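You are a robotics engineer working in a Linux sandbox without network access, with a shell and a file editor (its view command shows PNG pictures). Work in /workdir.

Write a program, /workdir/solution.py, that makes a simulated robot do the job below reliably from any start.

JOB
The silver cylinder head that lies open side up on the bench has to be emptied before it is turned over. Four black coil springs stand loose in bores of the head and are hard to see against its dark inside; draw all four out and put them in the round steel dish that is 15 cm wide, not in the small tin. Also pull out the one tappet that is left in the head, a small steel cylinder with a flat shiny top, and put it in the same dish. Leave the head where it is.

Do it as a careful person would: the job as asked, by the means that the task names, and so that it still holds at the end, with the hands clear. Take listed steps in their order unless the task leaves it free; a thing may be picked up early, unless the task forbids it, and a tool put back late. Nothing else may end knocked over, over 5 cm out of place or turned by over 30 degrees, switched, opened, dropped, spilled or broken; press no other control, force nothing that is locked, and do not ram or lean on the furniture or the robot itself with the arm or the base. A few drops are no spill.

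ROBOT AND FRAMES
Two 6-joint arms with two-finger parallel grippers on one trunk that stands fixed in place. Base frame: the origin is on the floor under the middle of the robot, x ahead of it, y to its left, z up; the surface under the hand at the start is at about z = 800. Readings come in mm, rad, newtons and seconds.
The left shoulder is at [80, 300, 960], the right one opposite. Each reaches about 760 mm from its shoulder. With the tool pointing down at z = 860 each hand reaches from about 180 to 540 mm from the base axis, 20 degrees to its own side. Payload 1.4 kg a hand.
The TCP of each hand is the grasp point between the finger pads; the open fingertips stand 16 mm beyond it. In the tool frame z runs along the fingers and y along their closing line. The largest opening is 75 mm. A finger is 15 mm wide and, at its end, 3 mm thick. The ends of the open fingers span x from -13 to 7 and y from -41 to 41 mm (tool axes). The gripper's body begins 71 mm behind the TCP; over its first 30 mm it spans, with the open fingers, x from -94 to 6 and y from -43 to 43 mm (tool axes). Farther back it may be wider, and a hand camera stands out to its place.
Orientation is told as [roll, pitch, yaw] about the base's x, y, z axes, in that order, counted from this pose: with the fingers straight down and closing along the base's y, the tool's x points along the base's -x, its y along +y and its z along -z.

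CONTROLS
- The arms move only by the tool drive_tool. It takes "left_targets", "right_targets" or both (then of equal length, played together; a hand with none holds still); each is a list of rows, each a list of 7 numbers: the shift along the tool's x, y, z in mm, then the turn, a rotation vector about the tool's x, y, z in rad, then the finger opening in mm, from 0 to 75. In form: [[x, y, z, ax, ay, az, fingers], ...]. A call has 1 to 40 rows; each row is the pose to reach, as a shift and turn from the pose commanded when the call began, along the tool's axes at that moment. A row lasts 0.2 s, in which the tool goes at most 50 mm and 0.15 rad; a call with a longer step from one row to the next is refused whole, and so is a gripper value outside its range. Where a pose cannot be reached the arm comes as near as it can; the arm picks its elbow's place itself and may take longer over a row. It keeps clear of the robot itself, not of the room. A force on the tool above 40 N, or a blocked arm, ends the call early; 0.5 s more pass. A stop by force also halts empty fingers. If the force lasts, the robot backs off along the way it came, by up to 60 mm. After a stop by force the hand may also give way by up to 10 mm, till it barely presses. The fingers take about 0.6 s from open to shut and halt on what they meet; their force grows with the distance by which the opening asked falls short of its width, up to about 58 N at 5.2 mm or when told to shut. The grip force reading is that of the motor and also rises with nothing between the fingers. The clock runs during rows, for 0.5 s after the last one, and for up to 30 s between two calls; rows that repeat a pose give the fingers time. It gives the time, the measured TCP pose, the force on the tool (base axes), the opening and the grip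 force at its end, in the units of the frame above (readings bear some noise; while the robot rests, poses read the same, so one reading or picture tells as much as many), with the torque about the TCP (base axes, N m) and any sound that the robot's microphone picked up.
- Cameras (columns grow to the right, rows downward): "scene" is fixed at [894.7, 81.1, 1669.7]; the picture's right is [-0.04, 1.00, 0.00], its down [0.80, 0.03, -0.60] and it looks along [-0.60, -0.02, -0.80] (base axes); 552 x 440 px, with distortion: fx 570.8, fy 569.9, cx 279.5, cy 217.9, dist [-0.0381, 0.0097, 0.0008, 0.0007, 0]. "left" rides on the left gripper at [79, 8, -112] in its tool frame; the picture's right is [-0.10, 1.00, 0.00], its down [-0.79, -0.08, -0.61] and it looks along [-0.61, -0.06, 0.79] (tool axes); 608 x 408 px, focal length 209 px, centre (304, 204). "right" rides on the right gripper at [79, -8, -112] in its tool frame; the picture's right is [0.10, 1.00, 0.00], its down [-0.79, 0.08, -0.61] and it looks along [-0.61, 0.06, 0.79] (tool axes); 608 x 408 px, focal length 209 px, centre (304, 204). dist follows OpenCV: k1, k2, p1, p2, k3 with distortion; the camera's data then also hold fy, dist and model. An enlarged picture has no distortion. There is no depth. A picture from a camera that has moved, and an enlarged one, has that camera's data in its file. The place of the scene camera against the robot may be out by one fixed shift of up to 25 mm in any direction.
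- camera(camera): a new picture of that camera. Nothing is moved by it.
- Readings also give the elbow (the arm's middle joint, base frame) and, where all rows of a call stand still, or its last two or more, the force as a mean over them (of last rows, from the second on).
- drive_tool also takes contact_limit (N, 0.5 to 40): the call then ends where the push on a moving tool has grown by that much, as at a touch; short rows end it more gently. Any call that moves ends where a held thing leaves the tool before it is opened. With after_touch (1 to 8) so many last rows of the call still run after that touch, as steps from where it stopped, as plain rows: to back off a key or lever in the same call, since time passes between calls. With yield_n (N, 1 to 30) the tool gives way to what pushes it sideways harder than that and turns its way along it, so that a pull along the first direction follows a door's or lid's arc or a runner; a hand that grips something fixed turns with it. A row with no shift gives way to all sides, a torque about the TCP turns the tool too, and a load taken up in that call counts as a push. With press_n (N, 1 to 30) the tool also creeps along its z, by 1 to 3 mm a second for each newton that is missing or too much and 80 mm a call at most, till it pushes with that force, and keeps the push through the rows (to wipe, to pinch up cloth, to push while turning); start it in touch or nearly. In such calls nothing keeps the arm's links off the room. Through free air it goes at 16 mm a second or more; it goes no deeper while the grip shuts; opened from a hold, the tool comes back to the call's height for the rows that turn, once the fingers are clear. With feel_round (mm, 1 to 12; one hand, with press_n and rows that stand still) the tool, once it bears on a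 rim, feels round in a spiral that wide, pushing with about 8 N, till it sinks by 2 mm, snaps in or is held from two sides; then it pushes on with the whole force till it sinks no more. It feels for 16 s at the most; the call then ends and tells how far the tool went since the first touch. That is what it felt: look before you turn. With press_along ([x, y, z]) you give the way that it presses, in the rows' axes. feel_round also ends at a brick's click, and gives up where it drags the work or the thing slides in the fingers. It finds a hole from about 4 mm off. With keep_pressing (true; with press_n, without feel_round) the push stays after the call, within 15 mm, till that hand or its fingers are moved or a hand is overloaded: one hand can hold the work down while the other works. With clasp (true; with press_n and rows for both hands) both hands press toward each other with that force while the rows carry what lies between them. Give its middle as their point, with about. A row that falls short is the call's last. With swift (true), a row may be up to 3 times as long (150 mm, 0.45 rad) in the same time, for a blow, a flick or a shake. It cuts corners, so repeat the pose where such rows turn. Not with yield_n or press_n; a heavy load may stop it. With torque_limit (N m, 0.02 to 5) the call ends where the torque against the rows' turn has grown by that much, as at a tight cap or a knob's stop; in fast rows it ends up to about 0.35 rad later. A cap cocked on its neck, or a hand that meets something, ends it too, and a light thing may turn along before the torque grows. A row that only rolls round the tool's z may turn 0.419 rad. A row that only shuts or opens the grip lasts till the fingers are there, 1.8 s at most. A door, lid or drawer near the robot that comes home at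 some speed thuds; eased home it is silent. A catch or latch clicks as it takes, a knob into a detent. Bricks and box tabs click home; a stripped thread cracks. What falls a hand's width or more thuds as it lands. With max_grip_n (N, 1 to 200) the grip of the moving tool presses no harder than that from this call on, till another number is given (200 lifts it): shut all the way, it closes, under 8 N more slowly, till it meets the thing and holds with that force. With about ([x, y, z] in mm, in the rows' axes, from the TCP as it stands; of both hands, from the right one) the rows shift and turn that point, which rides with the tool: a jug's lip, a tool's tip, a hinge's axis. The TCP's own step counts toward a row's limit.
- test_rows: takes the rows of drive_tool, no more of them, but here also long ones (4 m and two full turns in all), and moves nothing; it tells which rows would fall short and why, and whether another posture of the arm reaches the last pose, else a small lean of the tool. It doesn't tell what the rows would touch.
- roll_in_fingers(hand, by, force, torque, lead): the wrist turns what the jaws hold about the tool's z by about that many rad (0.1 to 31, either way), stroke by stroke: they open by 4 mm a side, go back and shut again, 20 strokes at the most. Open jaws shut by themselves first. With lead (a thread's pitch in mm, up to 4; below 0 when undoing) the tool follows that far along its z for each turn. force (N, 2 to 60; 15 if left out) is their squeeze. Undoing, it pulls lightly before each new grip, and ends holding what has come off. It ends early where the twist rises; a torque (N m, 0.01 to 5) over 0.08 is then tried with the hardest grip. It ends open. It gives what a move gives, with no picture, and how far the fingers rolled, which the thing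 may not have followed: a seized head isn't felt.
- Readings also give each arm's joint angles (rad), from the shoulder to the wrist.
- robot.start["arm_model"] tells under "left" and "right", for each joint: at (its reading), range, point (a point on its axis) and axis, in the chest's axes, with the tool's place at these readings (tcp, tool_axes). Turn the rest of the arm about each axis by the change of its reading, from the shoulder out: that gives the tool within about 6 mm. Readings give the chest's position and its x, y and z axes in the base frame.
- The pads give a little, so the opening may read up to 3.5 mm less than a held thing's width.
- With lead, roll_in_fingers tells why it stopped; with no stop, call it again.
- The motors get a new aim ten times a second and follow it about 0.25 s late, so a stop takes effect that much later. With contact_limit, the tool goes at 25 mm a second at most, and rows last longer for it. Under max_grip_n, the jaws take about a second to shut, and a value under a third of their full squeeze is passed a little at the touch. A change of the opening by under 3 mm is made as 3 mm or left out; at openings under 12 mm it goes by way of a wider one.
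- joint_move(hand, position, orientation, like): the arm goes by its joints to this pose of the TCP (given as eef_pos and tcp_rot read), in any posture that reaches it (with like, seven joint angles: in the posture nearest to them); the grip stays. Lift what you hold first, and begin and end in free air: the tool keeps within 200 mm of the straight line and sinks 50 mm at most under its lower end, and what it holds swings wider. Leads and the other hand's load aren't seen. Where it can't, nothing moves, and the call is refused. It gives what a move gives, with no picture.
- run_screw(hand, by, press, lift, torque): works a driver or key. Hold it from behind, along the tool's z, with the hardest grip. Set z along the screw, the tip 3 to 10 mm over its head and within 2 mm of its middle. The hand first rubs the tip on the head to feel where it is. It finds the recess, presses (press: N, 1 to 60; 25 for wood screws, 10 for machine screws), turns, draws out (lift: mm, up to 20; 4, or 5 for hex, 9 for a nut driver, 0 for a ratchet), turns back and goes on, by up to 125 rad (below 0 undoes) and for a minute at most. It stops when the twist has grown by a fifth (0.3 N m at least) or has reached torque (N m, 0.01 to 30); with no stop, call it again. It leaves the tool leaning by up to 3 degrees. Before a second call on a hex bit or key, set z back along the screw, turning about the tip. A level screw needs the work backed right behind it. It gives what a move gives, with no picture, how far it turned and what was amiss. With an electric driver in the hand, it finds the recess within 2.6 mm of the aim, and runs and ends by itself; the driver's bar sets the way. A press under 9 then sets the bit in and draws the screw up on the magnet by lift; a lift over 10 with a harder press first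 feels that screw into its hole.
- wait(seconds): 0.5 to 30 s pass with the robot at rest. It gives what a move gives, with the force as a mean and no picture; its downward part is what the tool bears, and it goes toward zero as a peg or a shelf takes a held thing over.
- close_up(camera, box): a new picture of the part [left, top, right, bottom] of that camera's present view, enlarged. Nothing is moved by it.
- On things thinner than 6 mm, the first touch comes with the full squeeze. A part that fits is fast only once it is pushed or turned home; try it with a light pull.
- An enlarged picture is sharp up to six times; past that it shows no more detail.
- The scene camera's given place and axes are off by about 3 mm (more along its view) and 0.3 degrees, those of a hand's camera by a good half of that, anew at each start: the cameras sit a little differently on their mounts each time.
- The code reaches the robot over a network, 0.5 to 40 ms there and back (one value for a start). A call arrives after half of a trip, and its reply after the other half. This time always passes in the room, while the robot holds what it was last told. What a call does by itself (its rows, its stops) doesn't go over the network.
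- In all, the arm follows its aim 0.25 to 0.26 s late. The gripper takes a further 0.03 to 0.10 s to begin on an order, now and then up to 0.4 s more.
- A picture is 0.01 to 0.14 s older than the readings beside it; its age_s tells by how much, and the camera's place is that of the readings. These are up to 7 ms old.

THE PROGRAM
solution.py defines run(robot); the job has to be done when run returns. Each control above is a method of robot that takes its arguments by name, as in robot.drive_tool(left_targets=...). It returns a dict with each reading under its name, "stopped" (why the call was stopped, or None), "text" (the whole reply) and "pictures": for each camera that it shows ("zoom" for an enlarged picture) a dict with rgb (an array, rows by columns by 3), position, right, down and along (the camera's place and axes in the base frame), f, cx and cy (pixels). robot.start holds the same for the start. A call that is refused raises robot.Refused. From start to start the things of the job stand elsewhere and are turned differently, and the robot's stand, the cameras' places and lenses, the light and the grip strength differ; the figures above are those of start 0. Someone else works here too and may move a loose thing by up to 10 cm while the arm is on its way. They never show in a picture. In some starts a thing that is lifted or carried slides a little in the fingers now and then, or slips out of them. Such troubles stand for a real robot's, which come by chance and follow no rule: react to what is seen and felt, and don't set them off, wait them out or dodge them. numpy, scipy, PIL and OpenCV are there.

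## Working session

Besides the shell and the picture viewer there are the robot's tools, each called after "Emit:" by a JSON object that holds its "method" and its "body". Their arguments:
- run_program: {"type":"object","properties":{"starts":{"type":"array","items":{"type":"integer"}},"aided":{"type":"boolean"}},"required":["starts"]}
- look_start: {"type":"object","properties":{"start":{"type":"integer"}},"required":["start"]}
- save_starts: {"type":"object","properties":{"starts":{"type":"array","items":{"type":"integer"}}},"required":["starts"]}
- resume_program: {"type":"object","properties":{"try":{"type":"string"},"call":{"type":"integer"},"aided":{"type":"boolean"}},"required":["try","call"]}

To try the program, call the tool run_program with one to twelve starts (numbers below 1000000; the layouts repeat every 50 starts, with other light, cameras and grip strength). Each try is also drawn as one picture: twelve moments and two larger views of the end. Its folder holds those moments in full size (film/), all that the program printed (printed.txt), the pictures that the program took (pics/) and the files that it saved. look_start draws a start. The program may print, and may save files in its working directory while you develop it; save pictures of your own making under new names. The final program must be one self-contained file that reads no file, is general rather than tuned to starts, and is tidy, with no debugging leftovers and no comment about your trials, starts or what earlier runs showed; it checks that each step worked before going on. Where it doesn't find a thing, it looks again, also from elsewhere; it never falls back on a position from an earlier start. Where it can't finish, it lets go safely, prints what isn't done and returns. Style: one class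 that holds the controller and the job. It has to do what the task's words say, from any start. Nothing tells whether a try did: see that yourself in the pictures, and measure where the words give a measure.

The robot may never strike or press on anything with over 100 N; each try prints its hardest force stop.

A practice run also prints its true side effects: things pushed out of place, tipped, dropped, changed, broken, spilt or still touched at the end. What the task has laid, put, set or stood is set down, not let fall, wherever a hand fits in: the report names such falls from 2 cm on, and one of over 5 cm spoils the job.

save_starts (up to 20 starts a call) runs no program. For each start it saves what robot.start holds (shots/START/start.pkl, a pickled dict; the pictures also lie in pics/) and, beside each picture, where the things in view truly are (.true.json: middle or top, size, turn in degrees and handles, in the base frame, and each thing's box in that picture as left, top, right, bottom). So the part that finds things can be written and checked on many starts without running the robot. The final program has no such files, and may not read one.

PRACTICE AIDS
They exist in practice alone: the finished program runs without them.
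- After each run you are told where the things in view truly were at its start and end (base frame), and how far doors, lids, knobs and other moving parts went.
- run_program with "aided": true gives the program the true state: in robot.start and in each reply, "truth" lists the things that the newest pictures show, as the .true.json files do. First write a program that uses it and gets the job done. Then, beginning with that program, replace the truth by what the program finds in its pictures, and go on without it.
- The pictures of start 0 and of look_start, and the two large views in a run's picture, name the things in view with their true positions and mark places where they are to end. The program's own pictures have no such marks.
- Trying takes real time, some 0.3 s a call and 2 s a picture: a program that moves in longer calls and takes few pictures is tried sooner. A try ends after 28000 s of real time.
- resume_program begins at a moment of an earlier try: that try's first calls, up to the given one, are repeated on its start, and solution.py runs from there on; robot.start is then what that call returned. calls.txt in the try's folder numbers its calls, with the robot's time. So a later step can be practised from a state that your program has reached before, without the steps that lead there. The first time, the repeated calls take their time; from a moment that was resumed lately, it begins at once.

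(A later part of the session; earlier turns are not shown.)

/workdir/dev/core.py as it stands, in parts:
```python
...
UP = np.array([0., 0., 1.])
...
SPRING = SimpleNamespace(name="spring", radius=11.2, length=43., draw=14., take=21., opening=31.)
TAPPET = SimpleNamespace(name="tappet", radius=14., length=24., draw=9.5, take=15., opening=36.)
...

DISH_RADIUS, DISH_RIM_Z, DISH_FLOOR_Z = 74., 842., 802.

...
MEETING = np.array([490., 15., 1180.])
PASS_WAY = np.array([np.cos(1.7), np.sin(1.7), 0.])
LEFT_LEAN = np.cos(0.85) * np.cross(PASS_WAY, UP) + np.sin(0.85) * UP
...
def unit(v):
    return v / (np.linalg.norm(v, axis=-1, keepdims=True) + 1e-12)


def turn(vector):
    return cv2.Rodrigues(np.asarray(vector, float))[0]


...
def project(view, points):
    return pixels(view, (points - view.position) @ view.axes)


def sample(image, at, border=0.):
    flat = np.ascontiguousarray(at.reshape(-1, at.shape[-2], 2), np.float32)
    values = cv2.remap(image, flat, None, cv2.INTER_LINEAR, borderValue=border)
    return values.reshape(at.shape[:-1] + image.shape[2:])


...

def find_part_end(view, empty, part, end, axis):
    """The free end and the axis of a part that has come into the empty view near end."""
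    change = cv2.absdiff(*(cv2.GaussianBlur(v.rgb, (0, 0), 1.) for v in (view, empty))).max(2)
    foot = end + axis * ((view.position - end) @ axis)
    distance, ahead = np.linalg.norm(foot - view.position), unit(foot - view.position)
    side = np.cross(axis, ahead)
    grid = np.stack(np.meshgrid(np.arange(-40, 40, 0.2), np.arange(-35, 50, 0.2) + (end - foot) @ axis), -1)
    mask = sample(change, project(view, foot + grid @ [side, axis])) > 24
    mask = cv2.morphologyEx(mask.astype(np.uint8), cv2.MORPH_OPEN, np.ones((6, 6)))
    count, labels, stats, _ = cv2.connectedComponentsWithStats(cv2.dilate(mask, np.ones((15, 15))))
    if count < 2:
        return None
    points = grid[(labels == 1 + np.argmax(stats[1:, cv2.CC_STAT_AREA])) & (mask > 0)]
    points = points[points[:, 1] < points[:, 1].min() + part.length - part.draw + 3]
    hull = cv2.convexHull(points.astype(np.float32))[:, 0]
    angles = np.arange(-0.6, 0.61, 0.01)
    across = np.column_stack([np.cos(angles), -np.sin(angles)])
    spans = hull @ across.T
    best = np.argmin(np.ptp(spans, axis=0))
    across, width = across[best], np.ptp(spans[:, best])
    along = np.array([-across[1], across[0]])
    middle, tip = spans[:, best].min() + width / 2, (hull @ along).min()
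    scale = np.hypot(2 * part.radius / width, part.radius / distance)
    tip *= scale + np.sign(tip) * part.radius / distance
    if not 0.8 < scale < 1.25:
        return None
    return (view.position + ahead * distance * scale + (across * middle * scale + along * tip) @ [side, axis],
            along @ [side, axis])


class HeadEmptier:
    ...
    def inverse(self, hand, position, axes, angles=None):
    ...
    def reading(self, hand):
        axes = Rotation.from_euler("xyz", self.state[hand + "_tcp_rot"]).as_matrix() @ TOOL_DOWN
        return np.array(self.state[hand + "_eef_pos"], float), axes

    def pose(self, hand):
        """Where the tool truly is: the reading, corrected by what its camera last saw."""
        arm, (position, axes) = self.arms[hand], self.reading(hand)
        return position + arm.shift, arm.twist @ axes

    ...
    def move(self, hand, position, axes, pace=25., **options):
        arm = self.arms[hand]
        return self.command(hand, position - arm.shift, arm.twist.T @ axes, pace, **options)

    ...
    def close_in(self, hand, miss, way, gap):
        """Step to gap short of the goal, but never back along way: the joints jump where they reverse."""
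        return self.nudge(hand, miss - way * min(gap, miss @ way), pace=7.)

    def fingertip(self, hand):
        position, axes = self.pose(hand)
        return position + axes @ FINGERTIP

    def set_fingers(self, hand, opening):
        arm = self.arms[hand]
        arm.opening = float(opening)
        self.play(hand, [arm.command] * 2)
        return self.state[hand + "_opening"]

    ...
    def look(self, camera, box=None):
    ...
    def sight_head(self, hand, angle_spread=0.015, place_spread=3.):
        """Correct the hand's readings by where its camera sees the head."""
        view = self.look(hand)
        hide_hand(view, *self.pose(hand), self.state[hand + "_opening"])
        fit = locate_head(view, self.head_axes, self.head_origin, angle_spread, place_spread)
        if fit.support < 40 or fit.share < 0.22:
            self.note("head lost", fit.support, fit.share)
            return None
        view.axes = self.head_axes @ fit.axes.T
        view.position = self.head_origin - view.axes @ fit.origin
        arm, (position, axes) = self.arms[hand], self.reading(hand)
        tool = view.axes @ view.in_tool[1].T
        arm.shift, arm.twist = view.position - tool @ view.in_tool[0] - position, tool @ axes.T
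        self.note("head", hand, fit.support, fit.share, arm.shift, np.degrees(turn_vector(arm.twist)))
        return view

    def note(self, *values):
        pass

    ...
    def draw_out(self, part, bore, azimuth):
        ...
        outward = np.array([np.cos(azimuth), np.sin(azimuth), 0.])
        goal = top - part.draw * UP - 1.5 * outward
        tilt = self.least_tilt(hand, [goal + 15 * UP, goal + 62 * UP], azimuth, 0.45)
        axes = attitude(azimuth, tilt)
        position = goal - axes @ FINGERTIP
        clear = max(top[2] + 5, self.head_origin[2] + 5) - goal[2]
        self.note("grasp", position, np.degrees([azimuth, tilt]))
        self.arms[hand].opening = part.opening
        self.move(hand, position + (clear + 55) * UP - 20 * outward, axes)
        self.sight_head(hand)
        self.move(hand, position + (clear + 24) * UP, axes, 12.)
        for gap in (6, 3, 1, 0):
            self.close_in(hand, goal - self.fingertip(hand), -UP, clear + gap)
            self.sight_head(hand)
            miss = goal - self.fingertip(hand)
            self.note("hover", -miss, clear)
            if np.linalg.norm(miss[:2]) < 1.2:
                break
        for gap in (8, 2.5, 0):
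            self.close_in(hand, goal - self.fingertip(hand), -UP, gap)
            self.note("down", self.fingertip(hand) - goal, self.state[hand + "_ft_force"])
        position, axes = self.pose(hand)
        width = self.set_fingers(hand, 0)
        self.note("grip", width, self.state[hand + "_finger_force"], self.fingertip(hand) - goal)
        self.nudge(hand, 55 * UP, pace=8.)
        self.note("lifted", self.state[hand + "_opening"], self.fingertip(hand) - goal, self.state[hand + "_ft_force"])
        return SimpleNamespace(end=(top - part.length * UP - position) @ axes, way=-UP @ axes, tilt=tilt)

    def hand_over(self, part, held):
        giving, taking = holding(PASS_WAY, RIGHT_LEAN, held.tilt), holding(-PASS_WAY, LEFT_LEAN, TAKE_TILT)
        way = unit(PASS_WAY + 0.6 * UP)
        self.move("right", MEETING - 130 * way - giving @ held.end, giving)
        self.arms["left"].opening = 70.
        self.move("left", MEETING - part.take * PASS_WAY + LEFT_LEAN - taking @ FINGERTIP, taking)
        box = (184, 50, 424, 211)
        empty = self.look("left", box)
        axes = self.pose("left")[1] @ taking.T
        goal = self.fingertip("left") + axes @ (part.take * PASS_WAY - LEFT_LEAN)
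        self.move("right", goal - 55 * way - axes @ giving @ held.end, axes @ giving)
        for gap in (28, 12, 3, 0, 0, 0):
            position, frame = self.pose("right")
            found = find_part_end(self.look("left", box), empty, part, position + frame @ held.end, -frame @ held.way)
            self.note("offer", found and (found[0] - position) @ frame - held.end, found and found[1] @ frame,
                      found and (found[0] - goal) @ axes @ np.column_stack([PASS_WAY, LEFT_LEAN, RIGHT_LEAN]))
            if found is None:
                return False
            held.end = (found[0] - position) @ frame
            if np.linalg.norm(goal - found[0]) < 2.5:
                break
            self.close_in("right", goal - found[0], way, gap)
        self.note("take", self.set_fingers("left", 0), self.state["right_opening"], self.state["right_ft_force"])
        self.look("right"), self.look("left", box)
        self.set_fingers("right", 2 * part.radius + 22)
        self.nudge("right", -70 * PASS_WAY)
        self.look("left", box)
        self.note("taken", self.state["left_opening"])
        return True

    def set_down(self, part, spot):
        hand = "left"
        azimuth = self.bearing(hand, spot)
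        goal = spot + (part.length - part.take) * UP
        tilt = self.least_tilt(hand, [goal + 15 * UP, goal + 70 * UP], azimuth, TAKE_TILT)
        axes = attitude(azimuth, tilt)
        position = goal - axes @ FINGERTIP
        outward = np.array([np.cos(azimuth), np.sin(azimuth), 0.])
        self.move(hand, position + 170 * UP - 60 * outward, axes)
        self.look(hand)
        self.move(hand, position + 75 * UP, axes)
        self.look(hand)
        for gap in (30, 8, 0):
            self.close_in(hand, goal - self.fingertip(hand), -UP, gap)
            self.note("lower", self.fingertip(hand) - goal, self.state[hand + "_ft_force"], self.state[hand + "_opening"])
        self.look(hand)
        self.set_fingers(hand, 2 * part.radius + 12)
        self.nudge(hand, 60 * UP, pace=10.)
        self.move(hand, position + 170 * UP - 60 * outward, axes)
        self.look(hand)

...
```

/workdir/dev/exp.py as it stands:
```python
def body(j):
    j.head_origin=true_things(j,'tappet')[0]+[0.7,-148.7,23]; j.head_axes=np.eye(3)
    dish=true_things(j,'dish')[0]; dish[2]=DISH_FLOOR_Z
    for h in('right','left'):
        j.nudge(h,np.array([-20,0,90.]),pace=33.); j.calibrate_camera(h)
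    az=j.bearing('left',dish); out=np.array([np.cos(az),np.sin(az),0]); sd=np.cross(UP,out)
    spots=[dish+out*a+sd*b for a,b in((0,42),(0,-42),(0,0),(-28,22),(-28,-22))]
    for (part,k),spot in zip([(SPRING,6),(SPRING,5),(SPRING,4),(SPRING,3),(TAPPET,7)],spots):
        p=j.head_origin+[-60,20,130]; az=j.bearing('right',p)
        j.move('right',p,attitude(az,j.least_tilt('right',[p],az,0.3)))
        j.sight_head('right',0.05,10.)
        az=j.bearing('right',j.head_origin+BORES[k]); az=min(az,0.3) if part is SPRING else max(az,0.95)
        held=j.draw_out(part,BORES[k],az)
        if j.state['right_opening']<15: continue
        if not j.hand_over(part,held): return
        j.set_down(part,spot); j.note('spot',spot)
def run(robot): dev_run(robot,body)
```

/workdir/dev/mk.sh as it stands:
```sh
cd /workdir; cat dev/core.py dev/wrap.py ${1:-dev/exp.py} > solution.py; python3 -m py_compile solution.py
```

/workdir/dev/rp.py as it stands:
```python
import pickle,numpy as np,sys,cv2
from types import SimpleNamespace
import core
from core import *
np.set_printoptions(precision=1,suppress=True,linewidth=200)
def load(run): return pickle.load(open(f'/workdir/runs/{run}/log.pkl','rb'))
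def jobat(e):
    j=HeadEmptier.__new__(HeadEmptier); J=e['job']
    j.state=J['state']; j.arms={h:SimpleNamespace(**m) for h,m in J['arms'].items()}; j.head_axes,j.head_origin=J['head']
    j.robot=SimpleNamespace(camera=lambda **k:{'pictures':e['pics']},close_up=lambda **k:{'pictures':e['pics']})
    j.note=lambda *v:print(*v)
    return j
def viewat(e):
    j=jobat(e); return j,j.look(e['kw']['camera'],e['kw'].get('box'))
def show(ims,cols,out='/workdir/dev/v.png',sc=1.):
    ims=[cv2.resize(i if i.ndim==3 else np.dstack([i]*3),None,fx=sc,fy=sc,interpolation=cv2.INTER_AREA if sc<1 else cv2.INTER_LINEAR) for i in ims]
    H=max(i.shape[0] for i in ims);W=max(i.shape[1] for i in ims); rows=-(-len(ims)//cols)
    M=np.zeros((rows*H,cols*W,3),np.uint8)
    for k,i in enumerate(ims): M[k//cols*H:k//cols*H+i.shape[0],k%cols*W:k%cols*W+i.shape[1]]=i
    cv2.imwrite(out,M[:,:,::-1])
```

View /workdir/dev/v.png

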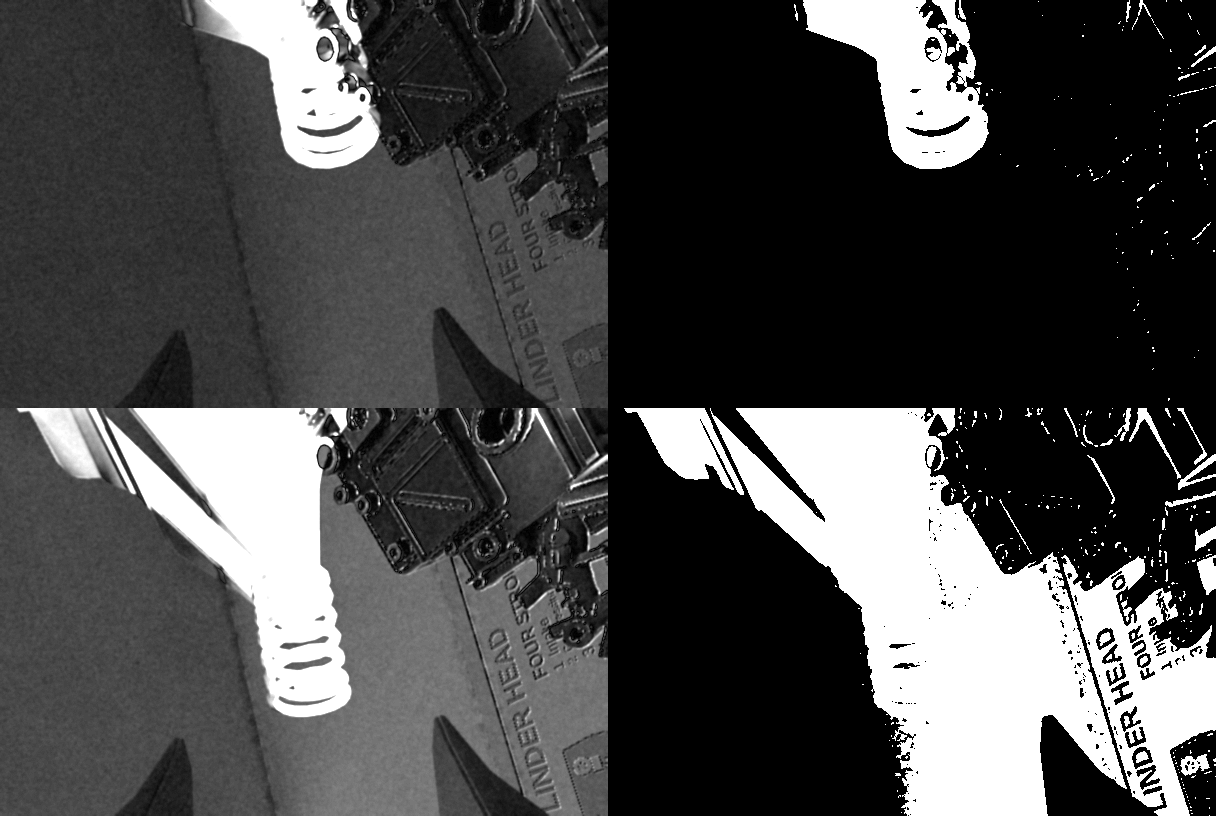

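```bash
cd /workdir/dev; cat > jq.py <<'E'
from rp import *
run=sys.argv[1]; h=sys.argv[2]; a,b=int(sys.argv[3]),int(sys.argv[4])
L=load(run); s=int(run.split('start')[1])
r=SimpleNamespace(start=pickle.load(open(f'../shots/{s}/start.pkl','rb'))); j=HeadEmptier(r)
p,A=j.reading(h); qc=j.inverse(h,p,A)
np.set_printoptions(precision=0,suppress=True,linewidth=200,formatter={'float':lambda x:'%5.0f'%x})
for e in L:
    if e['call']=='drive_tool' and h+'_targets' in e['kw']:
        row=np.array(e['kw'][h+'_targets'][-1]); d=A@row[:3]; p=p+d; A=A@turn(row[3:6])
        q=j.inverse(h,p,A,qc); j.state=e['reply']; qr=j.inverse(h,*j.reading(h),q)
        if a<=e['n']<=b: print('%3d'%e['n'],len(e['kw'][h+'_targets']),'d',d,'dq',1000*(q-qc),'off',1000*(qr-q),'xyz',j.reading(h)[0]-p)
        qc=q
E
python3 jq.py 010_start9 right 7 125; echo; python3 jq.py 010_start0 right 7 30
```

```text
  7 16 d [   43    10   -40] dq [  -72   995 -1566  1740  -193    -4] off [    5   -17    19   -12     7     7] xyz [   -2     1     2]
  9 6 d [   40    85   -42] dq [  178   115    18  -212     0   -84] off [   -0   -10     3     8     3    13] xyz [   -3    -1     3]
 11 5 d [   19     9   -30] dq [    8    64    23   -95     4     6] off [   -3    -5   -11    12    -2     6] xyz [   -1    -1     5]
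 12 5 d [    1     1   -23] dq [    2   -14   113  -100     1     2] off [   -3     9   -16    15    -2     6] xyz [    0    -1    -0]
 14 1 d [   -1     0    -0] dq [    2    -6     9    -4     1     2] off [   -3    15    -9    13    -2     5] xyz [   -1    -1    -5]
 16 2 d [    1     0    -7] dq [    0     3    23   -25     0     0] off [   -3    12   -13    12    -3     5] xyz [    0    -1    -2]
 17 2 d [   -1    -1    -8] dq [   -1    -6    42   -36    -0    -1] off [   -2    18   -14    15    -2     5] xyz [   -0    -1    -5]
 18 1 d [    0    -0     0] dq [   -1     2    -3     1    -0    -1] off [   -1    17   -13    13    -2     6] xyz [   -0    -0    -5]
 19 2 d [    0     0     0] dq [    0     0     0     0     0     0] off [   -1    14    -9     7    -1     3] xyz [    0    -0    -5]
 20 9 d [    0     0    55] dq [    0    48  -300   252    -0    -0] off [    0   -14    27   -18    -1     3] xyz [   -1     0    -0]
 21 40 d [  -23    27    88] dq [ -286     4    80   -12 -1074   968] off [    3    -1     9    -6    18    -6] xyz [    0     1    -5]
 22 6 d [    0   -12    26] dq [  -43     1    12    -1  -161   144] off [    3    -3    11     4    16   -10] xyz [   -1     1    -5]
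 25 4 d [   -8    66    37] dq [  144   -94    51  -257    68   329] off [   -1    -6    38   -26    -1     9] xyz [    0    -1    -7]
 27 6 d [   -5    26    15] dq [   57   -17   -13   -62    38   102] off [   -4     9    29    -7    -3     3] xyz [    3    -1   -12]
 29 5 d [   -4    16    16] dq [   35     5   -61     7    25    55] off [   -5     2    22   -11    -2    -1] xyz [    2    -2    -7]
 31 2 d [   -1     8     0] dq [   19    -3    10   -31    14    27] off [   -5     5     9     1    -3    -3] xyz [    2    -2    -5]
 33 1 d [   -0     3     1] dq [    7     2    -5    -6     5    10] off [   -5     4    14    -3    -3    -2] xyz [    2    -2    -6]
 38 2 d [    0     0     0] dq [    0     0     0     0     0     0] off [   -4     2    13    -1    -4     1] xyz [    1    -2    -5]
 39 8 d [    9   -69     0] dq [ -154    98  -213   358  -104  -268] off [    6   -17    24   -20    15    10] xyz [   -1     2     0]
 53 40 d [  -21  -135  -123] dq [   43  -203   214  6463  1083 -1240] off [   -2    18   -12     2    -5     5] xyz [    3     1    -4]
 54 4 d [   -6   -23     0] dq [    4   -20    22    18   108  -124] off [   -4    22   -15     1    -6     4] xyz [    4     0    -5]
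 56 4 d [   39    34   -46] dq [   62    66   108  -232    -6   -15] off [   -4   -15     3     8     2     5] xyz [   -3    -3     5]
 58 5 d [   19     5   -31] dq [    4    67    24   -92     4     7] off [   -3    -7   -13    19    -2    -1] xyz [   -2    -1     6]
 59 5 d [    2     1   -24] dq [    2    -2    98   -96     1     2] off [   -4    -2   -22    17    -5    -4] xyz [    1    -1     7]
 61 1 d [   -4     0    -4] dq [    2   -17    42   -25     1     2] off [   -5    14   -11     8    -3    -5] xyz [    1    -2    -3]
 63 1 d [    0     1    -4] dq [    2     2    12   -14     1     2] off [   -4    10    -2     4    -6    -6] xyz [   -0    -1    -4]
 64 1 d [    1    -1    -5] dq [   -2     4    12   -16    -1    -2] off [   -2     7    -5     8    -5    -4] xyz [   -1    -1    -2]
 65 1 d [    0    -1    -5] dq [   -2     0    19   -19    -1    -2] off [    0     7   -10    10    -3    -2] xyz [   -0     0    -1]
 66 2 d [    0     0     0] dq [    0     0     0     0     0     0] off [   -2     8    -7     7    -3    -0] xyz [   -0    -0    -2]
 67 9 d [    0     0    55] dq [   -0    28  -263   235    -0    -0] off [   -1   -18    26   -14    -3    -1] xyz [   -2    -1     1]
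 68 40 d [  -22    71    90] dq [ -198    86   -70    74 -1072   952] off [    4    -2    -9     9    20    -7] xyz [   -0     1    -0]
 69 6 d [    0    -6    27] dq [  -30    13   -11    11  -161   143] off [    5    -5     7    -9    18    -6] xyz [   -0     2    -3]
 72 5 d [  -10    65    42] dq [  142  -112    60  -262    67   325] off [   -4    20     9     6     1    -1] xyz [    4    -1   -12]
 74 7 d [  -10    28    21] dq [   65   -36    -9   -60    43   115] off [   -2    10    22   -11     3     6] xyz [    4    -0   -11]
 76 4 d [   -1    14     9] dq [   32     9   -44   -10    23    49] off [   -2     2    23    -4     3     2] xyz [    2    -1    -8]
 78 2 d [    0     9     2] dq [   19     8   -17   -15    14    27] off [   -4    -9    38   -10     2     1] xyz [    0    -2    -7]
 80 2 d [    3     4     3] dq [    7    23   -46    14     5    10] off [   -4   -23    31   -18     1    -0] xyz [   -2    -3     2]
 82 2 d [    1     5    -9] dq [   11   -11    57   -59     8    15] off [   -4    -9     1     5     1    -2] xyz [   -1    -2     3]
 84 1 d [   -0     0    -0] dq [    0    -2     4    -3     0     0] off [   -2    -2     7     1     0    -1] xyz [    0    -1    -1]
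 88 2 d [    0     0     0] dq [    0     0     0     0     0     0] off [   -2    -5     7    -3    -2     1] xyz [   -1    -1     0]
 89 8 d [    9   -69     0] dq [ -154    86  -190   335  -106  -256] off [    7   -26    41   -35    12    14] xyz [   -2     3     1]
103 40 d [  -22  -140  -124] dq [   35  -190   193  6498  1076 -1252] off [   -4    10     3    -3    -4     9] xyz [    2    -0    -5]
104 4 d [   -6   -23     0] dq [    3   -19    19    21   108  -125] off [   -2     8     7    -9    -3     9] xyz [    2     0    -4]
106 4 d [   38     2   -44] dq [  -10    32   155  -253   -12   -10] off [    3     4   -27    21     6     2] xyz [    0     1     5]
108 5 d [   20     0   -32] dq [   -3    67    26   -93     6     4] off [   -1    -2   -20    18    -1    -3] xyz [   -0    -0     6]
109 5 d [    0     0   -24] dq [    1    -9   111  -102     0     1] off [    0     5     0     4     1    -3] xyz [   -1    -0    -2]
111 2 d [    0     1    -8] dq [    1     1    30   -31     1     1] off [   -0     4     1     2    -0    -4] xyz [   -1    -0    -2]
112 2 d [   -0     0    -6] dq [    0    -1    23   -22     0     0] off [    0     4     3     1     0    -4] xyz [   -1    -0    -3]
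113 1 d [    0    -0    -2] dq [   -0     2     4    -7    -0    -0] off [   -1     3    -2     4    -1    -6] xyz [   -0    -1    -1]
114 2 d [    0     0     0] dq [    0     0     0     0     0     0] off [    2     5    -4     4     2     4] xyz [   -0     1    -1]
115 9 d [    0     0    55] dq [    0    24  -257   233    -0    -0] off [    1   -13    22   -14     3     4] xyz [   -1     0    -0]
116 40 d [  -22   102    96] dq [ -143   115  -105    99 -1120   985] off [    5   -11    19   -19    20     1] xyz [   -0     1    -3]
117 4 d [   -0    -2    19] dq [  -14    12   -11    11  -112    98] off [    4    -5    -1     9    15   -14] xyz [   -2     1    -0]
120 5 d [  -10    65    41] dq [  143  -126    91  -295    64   350] off [   -3    13     8    10    -2    -7] xyz [    2    -1    -9]
122 7 d [   -4    28    19] dq [   63   -11   -40   -51    42   113] off [   -2    12    11    10    -1    -8] xyz [    2    -1   -10]
124 4 d [   -1    15    12] dq [   33    14   -63     3    24    52] off [   -3    -1    14     3    -3    -9] xyz [   -0    -1    -4]

  7 16 d [   43   160   -40] dq [  259  1127 -1754  1717  -194    -4] off [   -4    -9     6    -0     4     1] xyz [   -0    -3     2]
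  9 6 d [   37    82   -48] dq [  133   202  -107  -180   147   275] off [   -5   -11     1     8   -10    -9] xyz [   -1    -3     4]
 11 5 d [   20     6   -31] dq [  -11    76    -7   -74    -0   -10] off [    2   -10     3    13    -8     3] xyz [   -4     0     3]
 12 5 d [    4    -0   -21] dq [   -5   -17   117  -101    -3    -4] off [    3    -8     6    -1    -5     4] xyz [   -2     2     2]
 14 1 d [   -1    -4    -2] dq [   -5   -25    54   -29    -3    -4] off [    3     9    12    -4    -4     4] xyz [   -2     2    -9]
 16 1 d [    1     0    -2] dq [    0     2     6    -8     0     0] off [    3     6    10    -1    -3     4] xyz [   -3     1    -7]
 17 2 d [    0     0    -8] dq [    0    -5    40   -35     0     0] off [    3     9     7    -1    -3     4] xyz [   -2     1    -7]
 18 1 d [   -1     0    -2] dq [    1    -5    15   -11     0     1] off [    2    10     4     0    -4     3] xyz [   -2     1    -7]
 19 2 d [    0     0     0] dq [    0     0     0     0     0     0] off [    3    10     5    -0    -2     3] xyz [   -2     1    -7]Traceback (most recent call last):
  File "/workdir/dev/jq.py", line 11, in <module>
    if a<=e['n']<=b: print('%3d'%e['n'],len(e['kw'][h+'_targets']),'d',d,'dq',1000*(q-qc),'off',1000*(qr-q),'xyz',j.reading(h)[0]-p)
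                                                                                    ~^~~
TypeError: unsupported operand type(s) for -: 'NoneType' and 'float'
```

```bash
cd /workdir/dev; python3 - <<'E'
s=open('core.py').read()
s=s.replace('''def find_part_end(view, empty, part, end, axis):
    """The free end and the axis of a part that has come into the empty view near end."""
    change = cv2.absdiff(*(cv2.GaussianBlur(v.rgb, (0, 0), 1.) for v in (view, empty))).max(2)
''','''def change_between(view, empty):
    """How much each pixel differs from the empty view, allowing for exposure and a slight drift."""
    now, before = (np.log(cv2.GaussianBlur(v.rgb.astype(np.float32), (0, 0), 1.) + 20) for v in (view, empty))
    now -= np.median(now - before, axis=(0, 1))
    drift = np.ones((5, 5))
    return np.maximum(now - cv2.dilate(before, drift), cv2.erode(before, drift) - now).max(2)


def find_part_end(view, empty, part, end, axis):
    """The free end and the axis of a part that has come into the empty view near end."""
''')
s=s.replace("mask = sample(change, project(view, foot + grid @ [side, axis])) > 24","mask = sample(change_between(view, empty), project(view, foot + grid @ [side, axis])) > 0.16")
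s=s.replace("74., 842., 802.","74., 842., 813.5")
s=s.replace('''        self.move(hand, position + (clear + 55) * UP - 20 * outward, axes)
        self.sight_head(hand)
        self.move(hand, position + (clear + 24) * UP, axes, 12.)
        for gap in (6, 3, 1, 0):
            self.close_in(hand, goal - self.fingertip(hand), -UP, clear + gap)
            self.sight_head(hand)
            miss = goal - self.fingertip(hand)
            self.note("hover", -miss, clear)
            if np.linalg.norm(miss[:2]) < 1.2:
                break
        for gap in (8, 2.5, 0):
            self.close_in(hand, goal - self.fingertip(hand), -UP, gap)
''','''        self.move(hand, position + (clear + 55) * UP - 10 * outward, axes)
        self.sight_head(hand)
        self.move(hand, position + (clear + 32) * UP, axes, 12.)
        for gap in (18, 12, 8, 5, 3):
            self.close_in(hand, goal - self.fingertip(hand), -UP, clear + gap)
            if gap > 10:
                self.sight_head(hand)
            miss = goal - self.fingertip(hand)
            self.note("hover", -miss, clear)
            if gap < 15 and np.linalg.norm(miss[:2]) < 1.3:
                break
        for gap in (clear, 9, 3, 0):
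            miss = goal - self.fingertip(hand)
            self.close_in(hand, miss * [0.6, 0.8, 1], -UP, gap)
''')
s=s.replace('''        for gap in (28, 12, 3, 0, 0, 0):''','''        for gap in (26, 13, 5, 0, 0, 0, 0, 0):''')
s=s.replace("        way = unit(PASS_WAY + 0.6 * UP)","        way = unit(PASS_WAY + 0.7 * LEFT_LEAN)")
s=s.replace('''self.move("right", MEETING - 130 * way - giving @ held.end, giving)''','''self.move("right", MEETING - 120 * way - giving @ held.end, giving)''')
s=s.replace('''self.move("right", goal - 55 * way''','''self.move("right", goal - 48 * way''')
s=s.replace('''            if np.linalg.norm(goal - found[0]) < 2.5:''','''            if np.linalg.norm(goal - found[0]) < 3:''')
s=s.replace('''        self.look("right"), self.look("left", box)
''','''        self.look("right")
''')
s=s.replace('''        self.look("left", box)
        self.note("taken"''','''        self.note("taken"''')
s=s.replace('''        goal = spot + (part.length - part.take) * UP''','''        goal = spot + (part.length - part.take - 1) * UP''')
s=s.replace('''        self.look(hand)
        self.set_fingers(hand, 2 * part.radius + 12)''','''        self.set_fingers(hand, 2 * part.radius + 12)''')
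open('core.py','w').write(s)
s=open('exp.py').read()
s=s.replace("((0,42),(0,-42),(0,0),(-28,22),(-28,-22))","((30,0),(10,-32),(10,32),(-26,20),(-26,-20))")
s=s.replace("        j.sight_head('right',0.05,10.)\n","""        v=j.sight_head('right',0.05,10.)
        c=project(v,j.head_origin+[0,45,-10]); j.look('right',(max(0,c[0]-160),max(0,c[1]-107),max(0,c[0]-160)+320,max(0,c[1]-107)+214))
""")
open('exp.py','w').write(s)
E
python3 - <<'E'
from rp import *
for run in('010_start0','010_start9'):
  L=load(run); empty=None
  for i,e in enumerate(L):
    if e['call']=='close_up' and e['kw']['box'][0]==184:
        j,v=viewat(e)
        if 'left_targets' in L[i-1]['kw'] and j.state['left_opening']>60: empty=v; continue
        if j.state['left_opening']<60: continue
        part=TAPPET if j.state['right_opening']>25 else SPRING
        p,A=j.pose('right'); end=j.fingertip('right')+PASS_WAY*(part.length-part.draw)
        f=find_part_end(v,empty,part,end,-PASS_WAY)
        print(e['n'],part.name,f and (f[0]-p)@A,f and np.round(100*f[1]@A))
E
sh mk.sh
```

```text
25 spring [35.  -4.6 31.5] [-49.   1. -87.]
27 spring [33.5 -4.9 32.3] [-50.   0. -87.]
26 spring [19.1  5.  39.1] [-44.   0. -90.]
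28 spring [17.9  3.3 38.6] [-44.   0. -90.]
30 spring [17.2  2.5 38.4] [-45.   0. -89.]
32 spring [16.5  1.9 38.2] [-45.   0. -90.]
34 spring [17.   2.6 37.7] [-45.   0. -89.]
73 spring [18.2  4.8 38.6] [-43.   0. -90.]
75 spring [16.5  2.3 38. ] [-44.   0. -90.]
77 spring [15.6  2.4 37.5] [-45.  -0. -89.]
79 spring [15.7  0.1 37.7] [-46.   0. -89.]
81 spring [15.5  1.5 37.5] [-45.   0. -89.]
83 spring [15.2  1.3 36.2] [-46.   0. -89.]
121 spring [18.9  4.7 37.6] [-43.   1. -90.]
123 spring [17.2  2.6 37. ] [-43.   0. -90.]
125 spring [16.7  1.7 37. ] [-44.   0. -90.]
127 spring [16.5  1.9 36.4] [-44.   0. -90.]
129 spring [16.5  1.7 36.1] [-44.   0. -90.]
168 spring [19.   4.3 37.2] [-45.   0. -89.]
170 spring [16.8  2.5 35.7] [-46.   0. -89.]
172 spring [16.3  1.7 35.4] [-47.   1. -88.]
174 spring [15.8  0.7 35.2] [-46.   1. -89.]
176 spring [15.9  1.4 35.1] [-46.   0. -89.]
217 tappet [11.  17.1 24.9] [-59.  -2. -80.]
219 tappet [10.5 13.  26.7] [-46.   1. -89.]
221 tappet [10.6 11.2 27.2] [-46.   1. -89.]
223 tappet [11.3 10.1 27.6] [-48.   2. -88.]
225 tappet [11.9  9.5 27.8] [-49.   2. -87.]
227 tappet [11.7  9.  27.8] [-47.   1. -88.]
```

```bash
cd /workdir; python3 - <<'E'
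import cv2,numpy as np
R='runs/010_start9/pics/'
ims=[cv2.resize(cv2.imread(R+f)[115:215,254:354],None,fx=5,fy=5,interpolation=cv2.INTER_CUBIC) for f in('044_right.png','208_right.png','264_right.png')]
cv2.imwrite('dev/v.png',(255*(np.hstack(ims)/255.)**0.6).astype(np.uint8))
E
```

```text
(no output)
```

View /workdir/dev/v.png

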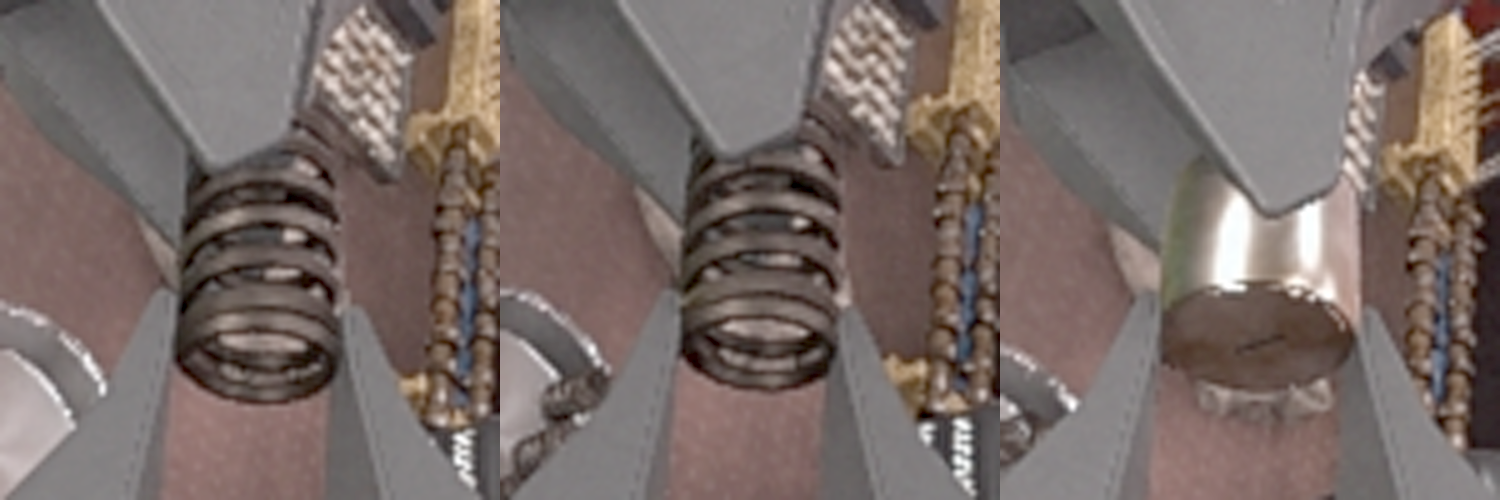

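```bash
cd /workdir/dev; python3 - <<'E'
s=open('core.py').read()
s=s.replace("""    mask = sample(change_between(view, empty), project(view, foot + grid @ [side, axis])) > 0.16
""","""    change = sample(change_between(view, empty), project(view, foot + grid @ [side, axis]))
    mask = change > np.maximum(0.14, 0.35 * cv2.dilate(change, np.ones((9, 9))))
""")
open('core.py','w').write(s)
E
cat > ho.py <<'E'
from rp import *
for run in sys.argv[1:]:
  L=load(run); empty=None; line=''
  for i,e in enumerate(L):
    if e['call']=='close_up' and e['kw']['box'][0]==184 and e['kw']['camera']=='left':
        j,v=viewat(e)
        if 'left_targets' in L[i-1]['kw'] and j.state['left_opening']>60: empty=v; line+='\n'+str(e['n']); continue
        if j.state['left_opening']<60: continue
        part=TAPPET if j.state['right_opening']>25 else SPRING
        p,A=j.pose('right'); end=j.fingertip('right')+PASS_WAY*(part.length-part.draw)
        f=find_part_end(v,empty,part,end,-PASS_WAY)
        line+=' '+str(f and (f[0]-p)@A)
  print(run,line)
E
python3 ho.py 010_start0 010_start9; sh mk.sh
```

```text
010_start0 
23 [34.8 -4.2 31. ] [32.9 -2.8 31.3]
010_start9 
24 [18.4  6.8 37.9] [17.5  4.4 37.7] [16.9  5.5 37.1] [16.4  5.1 36.9] [16.7  5.5 36.7]
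71 [17.2  6.9 37.2] [16.2  4.5 36.8] [15.3  5.2 36.2] [15.7  2.  36.7] [15.4  4.9 36.3] [15.2  2.7 35.8]
119 [18.   6.8 36.2] [16.7  4.9 35.6] [16.1  6.6 35.1] [16.3  3.7 35.5] [16.3  4.6 35.2]
166 [18.4  5.4 36.1] [16.3  4.4 34.6] [15.7  6.2 33.7] [15.6  4.1 34.1] [15.6  4.1 34. ]
215 [ 7.6 21.2 22.5] [13.2 14.5 24.9] [10.6 12.3 26.4] [11.1 11.6 26.7] [11.7 11.5 26.9] [11.4 10.5 27.1]
```

Emit:
{"method": "run_program", "body": {"starts": [0,6,16,23], "aided": true}}

```text
start 0: the program ran to its end; ended at 335 s after 241 calls; force stops 0; side effects: none; picture: runs/011_start0/film.png
truly, at the start (base frame, mm): valve spring middle [533.0, -146.0, 916.0], turned -90.0 degrees; spring dish top [497.0, 301.0, 814.0], turned 178.0 degrees; valve spring middle [533.0, -92.0, 916.0], turned -90.0 degrees; valve spring middle [533.0, -58.0, 916.0], turned -90.0 degrees; valve spring middle [533.0, -6.0, 916.0], turned -90.0 degrees; number one tappet middle [532.0, 29.0, 907.0], turned -90.0 degrees; spring dish middle [497.0, 301.0, 821.0], turned 178.0 degrees; twin-cam cylinder head middle [538.0, -120.0, 880.0], turned -90.0 degrees
truly, at the end (base frame, mm): valve spring middle [476.0, 321.0, 835.0], turned -163.0 degrees; spring dish top [497.0, 301.0, 814.0], turned 178.0 degrees; valve spring middle [510.0, 334.0, 835.0], turned -157.0 degrees; valve spring middle [511.0, 270.0, 835.0], turned -171.0 degrees; valve spring middle [535.0, 302.0, 835.0], turned -165.0 degrees; number one tappet middle [471.0, 282.0, 826.0], turned -129.0 degrees; spring dish middle [497.0, 301.0, 821.0], turned 178.0 degrees; twin-cam cylinder head middle [538.0, -120.0, 880.0], turned -90.0 degrees
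truly, parts that move: flywheel turns from 0 (shut) to 360 (open) degrees: -0 at the start, -0 to -0 on the way, -0 at the end

start 6: the program ran to its end; ended at 102 s after 72 calls; force stops 0; side effects: spring is still touched; picture: runs/011_start6/film.png
truly, at the start (base frame, mm): valve spring middle [583.0, -146.0, 916.0], turned -90.0 degrees; spring dish top [702.0, 303.0, 814.0], turned -22.0 degrees; valve spring middle [583.0, -92.0, 916.0], turned -90.0 degrees; valve spring middle [583.0, -58.0, 916.0], turned -90.0 degrees; valve spring middle [583.0, -6.0, 916.0], turned -90.0 degrees; number one tappet middle [582.0, 29.0, 907.0], turned -90.0 degrees; twin-cam cylinder head middle [588.0, -120.0, 880.0], turned -90.0 degrees; spring dish middle [702.0, 303.0, 821.0], turned -22.0 degrees
truly, at the end (base frame, mm): valve spring middle [583.0, -146.0, 916.0], turned -90.0 degrees; spring dish top [702.0, 303.0, 814.0], turned -22.0 degrees; valve spring middle [583.0, -93.0, 916.0], turned -90.0 degrees; valve spring middle [477.0, -51.0, 1153.0], turned -174.0 degrees; valve spring middle [737.0, 305.0, 835.0], turned -160.0 degrees; number one tappet middle [582.0, 29.0, 907.0], turned -90.0 degrees; twin-cam cylinder head middle [588.0, -120.0, 880.0], turned -90.0 degrees
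truly, parts that move: degreaser bottle trigger turns from 0 (shut) to 20 (open) degrees: -0 at the start, -0 to -0 on the way, -0 at the end

start 16: the program ran to its end; ended at 37 s after 30 calls; force stops 0; side effects: spring is still touched; picture: runs/011_start16/film.png
truly, at the start (base frame, mm): valve spring middle [483.0, -146.0, 916.0], turned -90.0 degrees; spring dish top [427.0, 333.0, 814.0], turned 1.0 degrees; valve spring middle [483.0, -92.0, 916.0], turned -90.0 degrees; valve spring middle [483.0, -58.0, 916.0], turned -90.0 degrees; valve spring middle [483.0, -6.0, 916.0], turned -90.0 degrees; number one tappet middle [482.0, 29.0, 907.0], turned -90.0 degrees; spring dish middle [427.0, 333.0, 821.0], turned 1.0 degrees; twin-cam cylinder head middle [488.0, -120.0, 880.0], turned -90.0 degrees
truly, at the end (base frame, mm): valve spring middle [483.0, -146.0, 916.0], turned -90.0 degrees; spring dish top [427.0, 333.0, 814.0], turned 1.0 degrees; valve spring middle [483.0, -92.0, 916.0], turned -90.0 degrees; valve spring middle [483.0, -58.0, 916.0], turned -90.0 degrees; valve spring middle [482.0, -7.0, 967.0], turned -86.0 degrees; number one tappet middle [482.0, 29.0, 907.0], turned -90.0 degrees; twin-cam cylinder head middle [488.0, -120.0, 880.0], turned -90.0 degrees; spring dish middle [427.0, 333.0, 821.0], turned 1.0 degrees

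start 23: the program ran to its end; ended at 354 s after 242 calls; force stops 0; side effects: none; picture: runs/011_start23/film.png
truly, at the start (base frame, mm): valve spring middle [583.0, -246.0, 916.0], turned -90.0 degrees; spring dish top [741.0, 183.0, 814.0], turned -177.0 degrees; valve spring middle [583.0, -192.0, 916.0], turned -90.0 degrees; valve spring middle [583.0, -158.0, 916.0], turned -90.0 degrees; valve spring middle [583.0, -106.0, 916.0], turned -90.0 degrees; number one tappet middle [582.0, -71.0, 907.0], turned -90.0 degrees; twin-cam cylinder head middle [588.0, -220.0, 880.0], turned -90.0 degrees; spring dish middle [741.0, 183.0, 821.0], turned -177.0 degrees
truly, at the end (base frame, mm): valve spring middle [729.0, 205.0, 835.0], turned 171.0 degrees; spring dish top [741.0, 183.0, 814.0], turned -177.0 degrees; valve spring middle [777.0, 209.0, 835.0], turned 176.0 degrees; valve spring middle [758.0, 147.0, 835.0], turned 178.0 degrees; valve spring middle [753.0, 178.0, 825.0], turned -170.0 degrees; number one tappet middle [717.0, 168.0, 826.0], turned -139.0 degrees; spring dish middle [741.0, 183.0, 821.0], turned -177.0 degrees; oil tin middle [945.0, 255.0, 820.0], turned -90.0 degrees; twin-cam cylinder head middle [588.0, -220.0, 880.0], turned -90.0 degrees; lid middle [1015.0, 345.0, 1015.0], turned -80.0 degrees; motor oil bottle middle [1015.0, 345.0, 911.0], turned -80.0 degrees; cotton rag middle [851.0, 507.0, 817.0], its own corners [[922.0, 610.0, 801.0], [943.0, 467.0, 801.0], [863.0, 542.0, 847.0], [715.0, 612.0, 801.0]], 23% lying open; nylon brush middle [1069.0, 163.0, 842.0], turned -80.0 degrees
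truly, parts that move: degreaser bottle trigger turns from 0 (shut) to 20 (open) degrees: -0 at the start, -0 to -0 on the way, -0 at the end; flywheel turns from 0 (shut) to 360 (open) degrees: -0 at the start, -0 to -0 on the way, -0 at the end
```

```bash
cd /workdir; for s in 6 16; do echo == $s; grep -v "head right" runs/011_start$s/notes.txt | tail -n 14 | cut -c1-170; ls runs/011_start$s/pics | grep png | tail -n 5 | tr '\n' ' '; done; for s in 0 23; do echo == $s; grep -E "TEXT|STOP|grip|take |lower.*" runs/011_start$s/notes.txt | cut -c1-150; done
```

```text
== 6
44 t=57.4 lower [ 3.8  0.2 38.4] [-8.5  0.   0.4] 23.00
45 t=59.1 lower [1.  0.8 9.6] [ 0.5 -1.3  1.4] 23.00
46 t=60.0 lower [0.05 0.32 0.95] [0.8 0.3 1.5] 23.00
50 t=65.2 spot [732.  303.1 813.5]
54 t=76.0 grasp [576.3 -60.4 940.5] [17.2 39.5]
59 t=81.5 hover [-2.  -0.2 20.8] 19.00
61 t=82.8 hover [-0.9 -0.1 22. ] 19.00
62 t=84.1 down [-1.2  1.1 22.3] [-2.6 -1.4 -2.2]
63 t=85.3 down [ 1.9  0.4 11.8] [9.3 5.3 2.4]
64 t=86.2 down [ 0.48  0.82 -1.6 ] [6.  2.2 1.4]
65 t=87.0 down [-0.2  0.3 -2.3] [7.2 2.7 1.5]
66 t=88.1 grip 23.00 56.10 [-0.3  0.4 -2.4]
67 t=90.4 lifted 23.00 [-0.7  0.6 60.5] [-8.1 -4.2 -3.9]
72 t=101.7 offer None None None
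068_right.png 072_right.png 074_right.png 086_zoom.png 089_zoom.png == 16
11 t=16.1 grasp [480.2  -6.6 941.2] [17.2 25.8]
16 t=21.5 hover [-2.5  2.  34.6] 19.00
18 t=22.7 hover [ 0.1 -1.4 31.7] 19.00
19 t=23.9 hover [ 0.1 -0.8 25.9] 19.00
20 t=24.8 down [ 0.8  0.4 20.7] [3.7 2.8 0.4]
21 t=26.0 down [-0.3 -0.3  8.1] [6.1 4.7 2. ]
22 t=26.7 down [0.5 0.1 4.1] [8.9 5.7 2.7]
23 t=27.5 down [-0.   -0.16 -0.99] [6.2 4.4 1.4]
24 t=28.6 grip 22.80 60.10 [-0.   -0.07 -0.99]
25 t=31.0 lifted 22.60 [-1.6 -2.5 60.3] [-4.4 -2.1 -1.7]
26 TEXT right hand out of reach, approached as far as the arm can: row 1 (row 1: joint 4 at its end (1 is at the shoulder); short by 6.0 mm and 0.052 rad)
27 TEXT left hand out of reach, approached as far as the arm can: row 18 (row 18: the arm would meet the other arm; short by 10.0 mm and 0.052 rad)
29 TEXT right hand out of reach, approached as far as the arm can: row 2 (row 2: joint 4 at its end (1 is at the shoulder); short by 6.0 mm and 0.052 rad)
30 t=37.0 offer None None None
016_right.png 019_right.png 022_right.png 034_zoom.png 036_zoom.png == 0
23 t=26.8 grip 22.80 58.40 [-0.4  -0.37 -1.07]
24 TEXT right hand out of reach, approached as far as the arm can: row 8 (row 8: the arm can't take that pose from this posture; short by 6.0 mm and 0
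38 t=46.6 take 23.50 22.80 [-5.5 -1.6 -4.7]
46 t=59.1 lower [ 2.2  0.8 31.6] [ 0.  -1.1  1.5] 23.00
47 t=60.6 lower [0.1 1.1 8. ] [ 0.  -0.2  1.8] 23.00
48 t=61.5 lower [2.4 0.7 4. ] [-1.2  0.2  4.3] 23.00
68 t=88.3 grip 22.80 58.20 [ 0.01  0.02 -0.97]
69 TEXT right hand out of reach, approached as far as the arm can: row 8 (row 8: the arm can't take that pose from this posture; short by 4.0 mm and 0
88 t=115.2 take 23.00 22.80 [ 1.1 -0.9  1.6]
96 t=127.7 lower [ 0.9  0.5 30.1] [-0.6 -0.5  1.6] 23.00
97 t=129.2 lower [0.6 0.4 8.5] [-0.3 -0.7  2.5] 23.00
98 t=130.1 lower [0.89 0.22 0.39] [-0.6  0.1  2.4] 23.00
120 t=158.6 grip 23.00 58.20 [-0.3  0.1  2.3]
121 TEXT right hand out of reach, approached as far as the arm can: row 5 (row 5: the arm can't take that pose from this posture; short by 9.0 mm and 
136 t=182.9 take 23.30 22.80 [-5.  -1.3 -3.2]
144 t=195.6 lower [ 0.6 -1.3 30.5] [ 0.7 -0.6  1.1] 23.30
145 t=197.2 lower [0.9 1.8 7.7] [-0.9 -0.9  3.7] 23.30
146 t=198.1 lower [1.55 0.52 1.82] [1.5 0.4 3.1] 23.30
166 t=225.3 grip 22.80 58.20 [ 0.44 -0.3   0.96]
182 t=250.6 take 23.00 22.80 [-5.9 -1.5 -3.6]
190 t=263.3 lower [ 1.   0.2 28.3] [-3.  -0.2  1.7] 23.00
191 t=264.6 lower [0.7 0.8 9.1] [-0.2 -0.3  2.3] 23.00
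192 t=265.5 lower [2.2 0.6 2.2] [-0.1 -0.8  2.5] 23.00
212 t=293.1 grip 26.60 57.90 [ 0.18 -0.13  0.24]
213 TEXT heard: pop
227 t=314.8 take 26.40 26.60 [-6.2 -2.6 -3.7]
235 t=327.1 lower [ 0.4  0.6 30.3] [-3.1 -1.1  1.8] 26.40
236 t=328.6 lower [0.2 0.6 8.3] [-0.6  0.5  1.3] 26.40
237 t=329.5 lower [ 3.1 -0.5  2.9] [ 1.5 -1.7  2.9] 26.40
== 23
25 t=29.2 grip 22.90 60.00 [ 0.45  0.27 -1.08]
41 t=55.0 take 22.70 22.60 [-5.1 -2.2 -3.2]
49 t=67.4 lower [ 3.  -0.5 35.7] [ 0.9 -1.   1.7] 22.70
50 t=69.1 lower [ 1.  -0.5  9. ] [0.8 0.  1.7] 22.70
51 t=70.0 lower [ 2.6 -0.6  7.5] [ 2.9 -0.6  2.4] 22.70
71 t=97.4 grip 22.80 59.70 [0.49 0.08 1.03]
87 t=122.5 take 22.80 22.60 [ 2.2 -0.4  0.9]
95 t=134.6 lower [ 2.3 -0.7 34.9] [ 0.7 -0.1  1.8] 22.60
96 t=136.3 lower [ 0.5 -0.3  7.1] [ 1.2 -0.5  1.3] 22.60
97 t=137.2 lower [ 2.5 -0.3  6.4] [ 0.6 -0.1  1.8] 22.60
119 t=166.0 grip 22.60 60.10 [ 0.09  0.19 -0.8 ]
135 t=191.3 take 21.80 21.70 [-6.4 -1.3 -3.2]
143 t=204.3 lower [ 2.9 -0.6 35.7] [ 5.2 -1.7  1. ] 21.80
144 t=206.1 lower [ 2.3 -0.3  9.5] [ 2.6 -1.5  2.1] 21.80
145 t=207.0 lower [ 6.1 -0.4  9.3] [ 8.4 -2.4  0.6] 21.80
166 t=235.2 grip 21.50 59.80 [-0.02  0.43  0.37]
182 t=262.2 take 21.50 21.50 [-5.9 -1.8 -3.5]
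190 t=275.5 lower [ 3.9 -1.9 37. ] [0.4 0.  1.8] 21.50
191 t=277.2 lower [0.6 0.5 5.8] [ 5.7 -0.8  0.8] 21.40
192 t=278.2 lower [3.1 0.1 5.7] [ 2.9 -1.7  1.6] 21.40
212 t=306.5 grip 26.60 59.90 [0.8  0.22 1.15]
213 TEXT heard: pop
228 t=333.2 take 26.60 26.60 [-5.2 -1.8 -3.3]
236 t=346.3 lower [ 2.1  0.3 35.9] [ 3.1 -0.7  1.7] 26.60
237 t=348.0 lower [-0.4 -0.2  8. ] [ 0.6 -0.3  1.7] 26.60
238 t=349.0 lower [ 2.9 -0.9  6.1] [-0.4  0.8  1.9] 26.60
```

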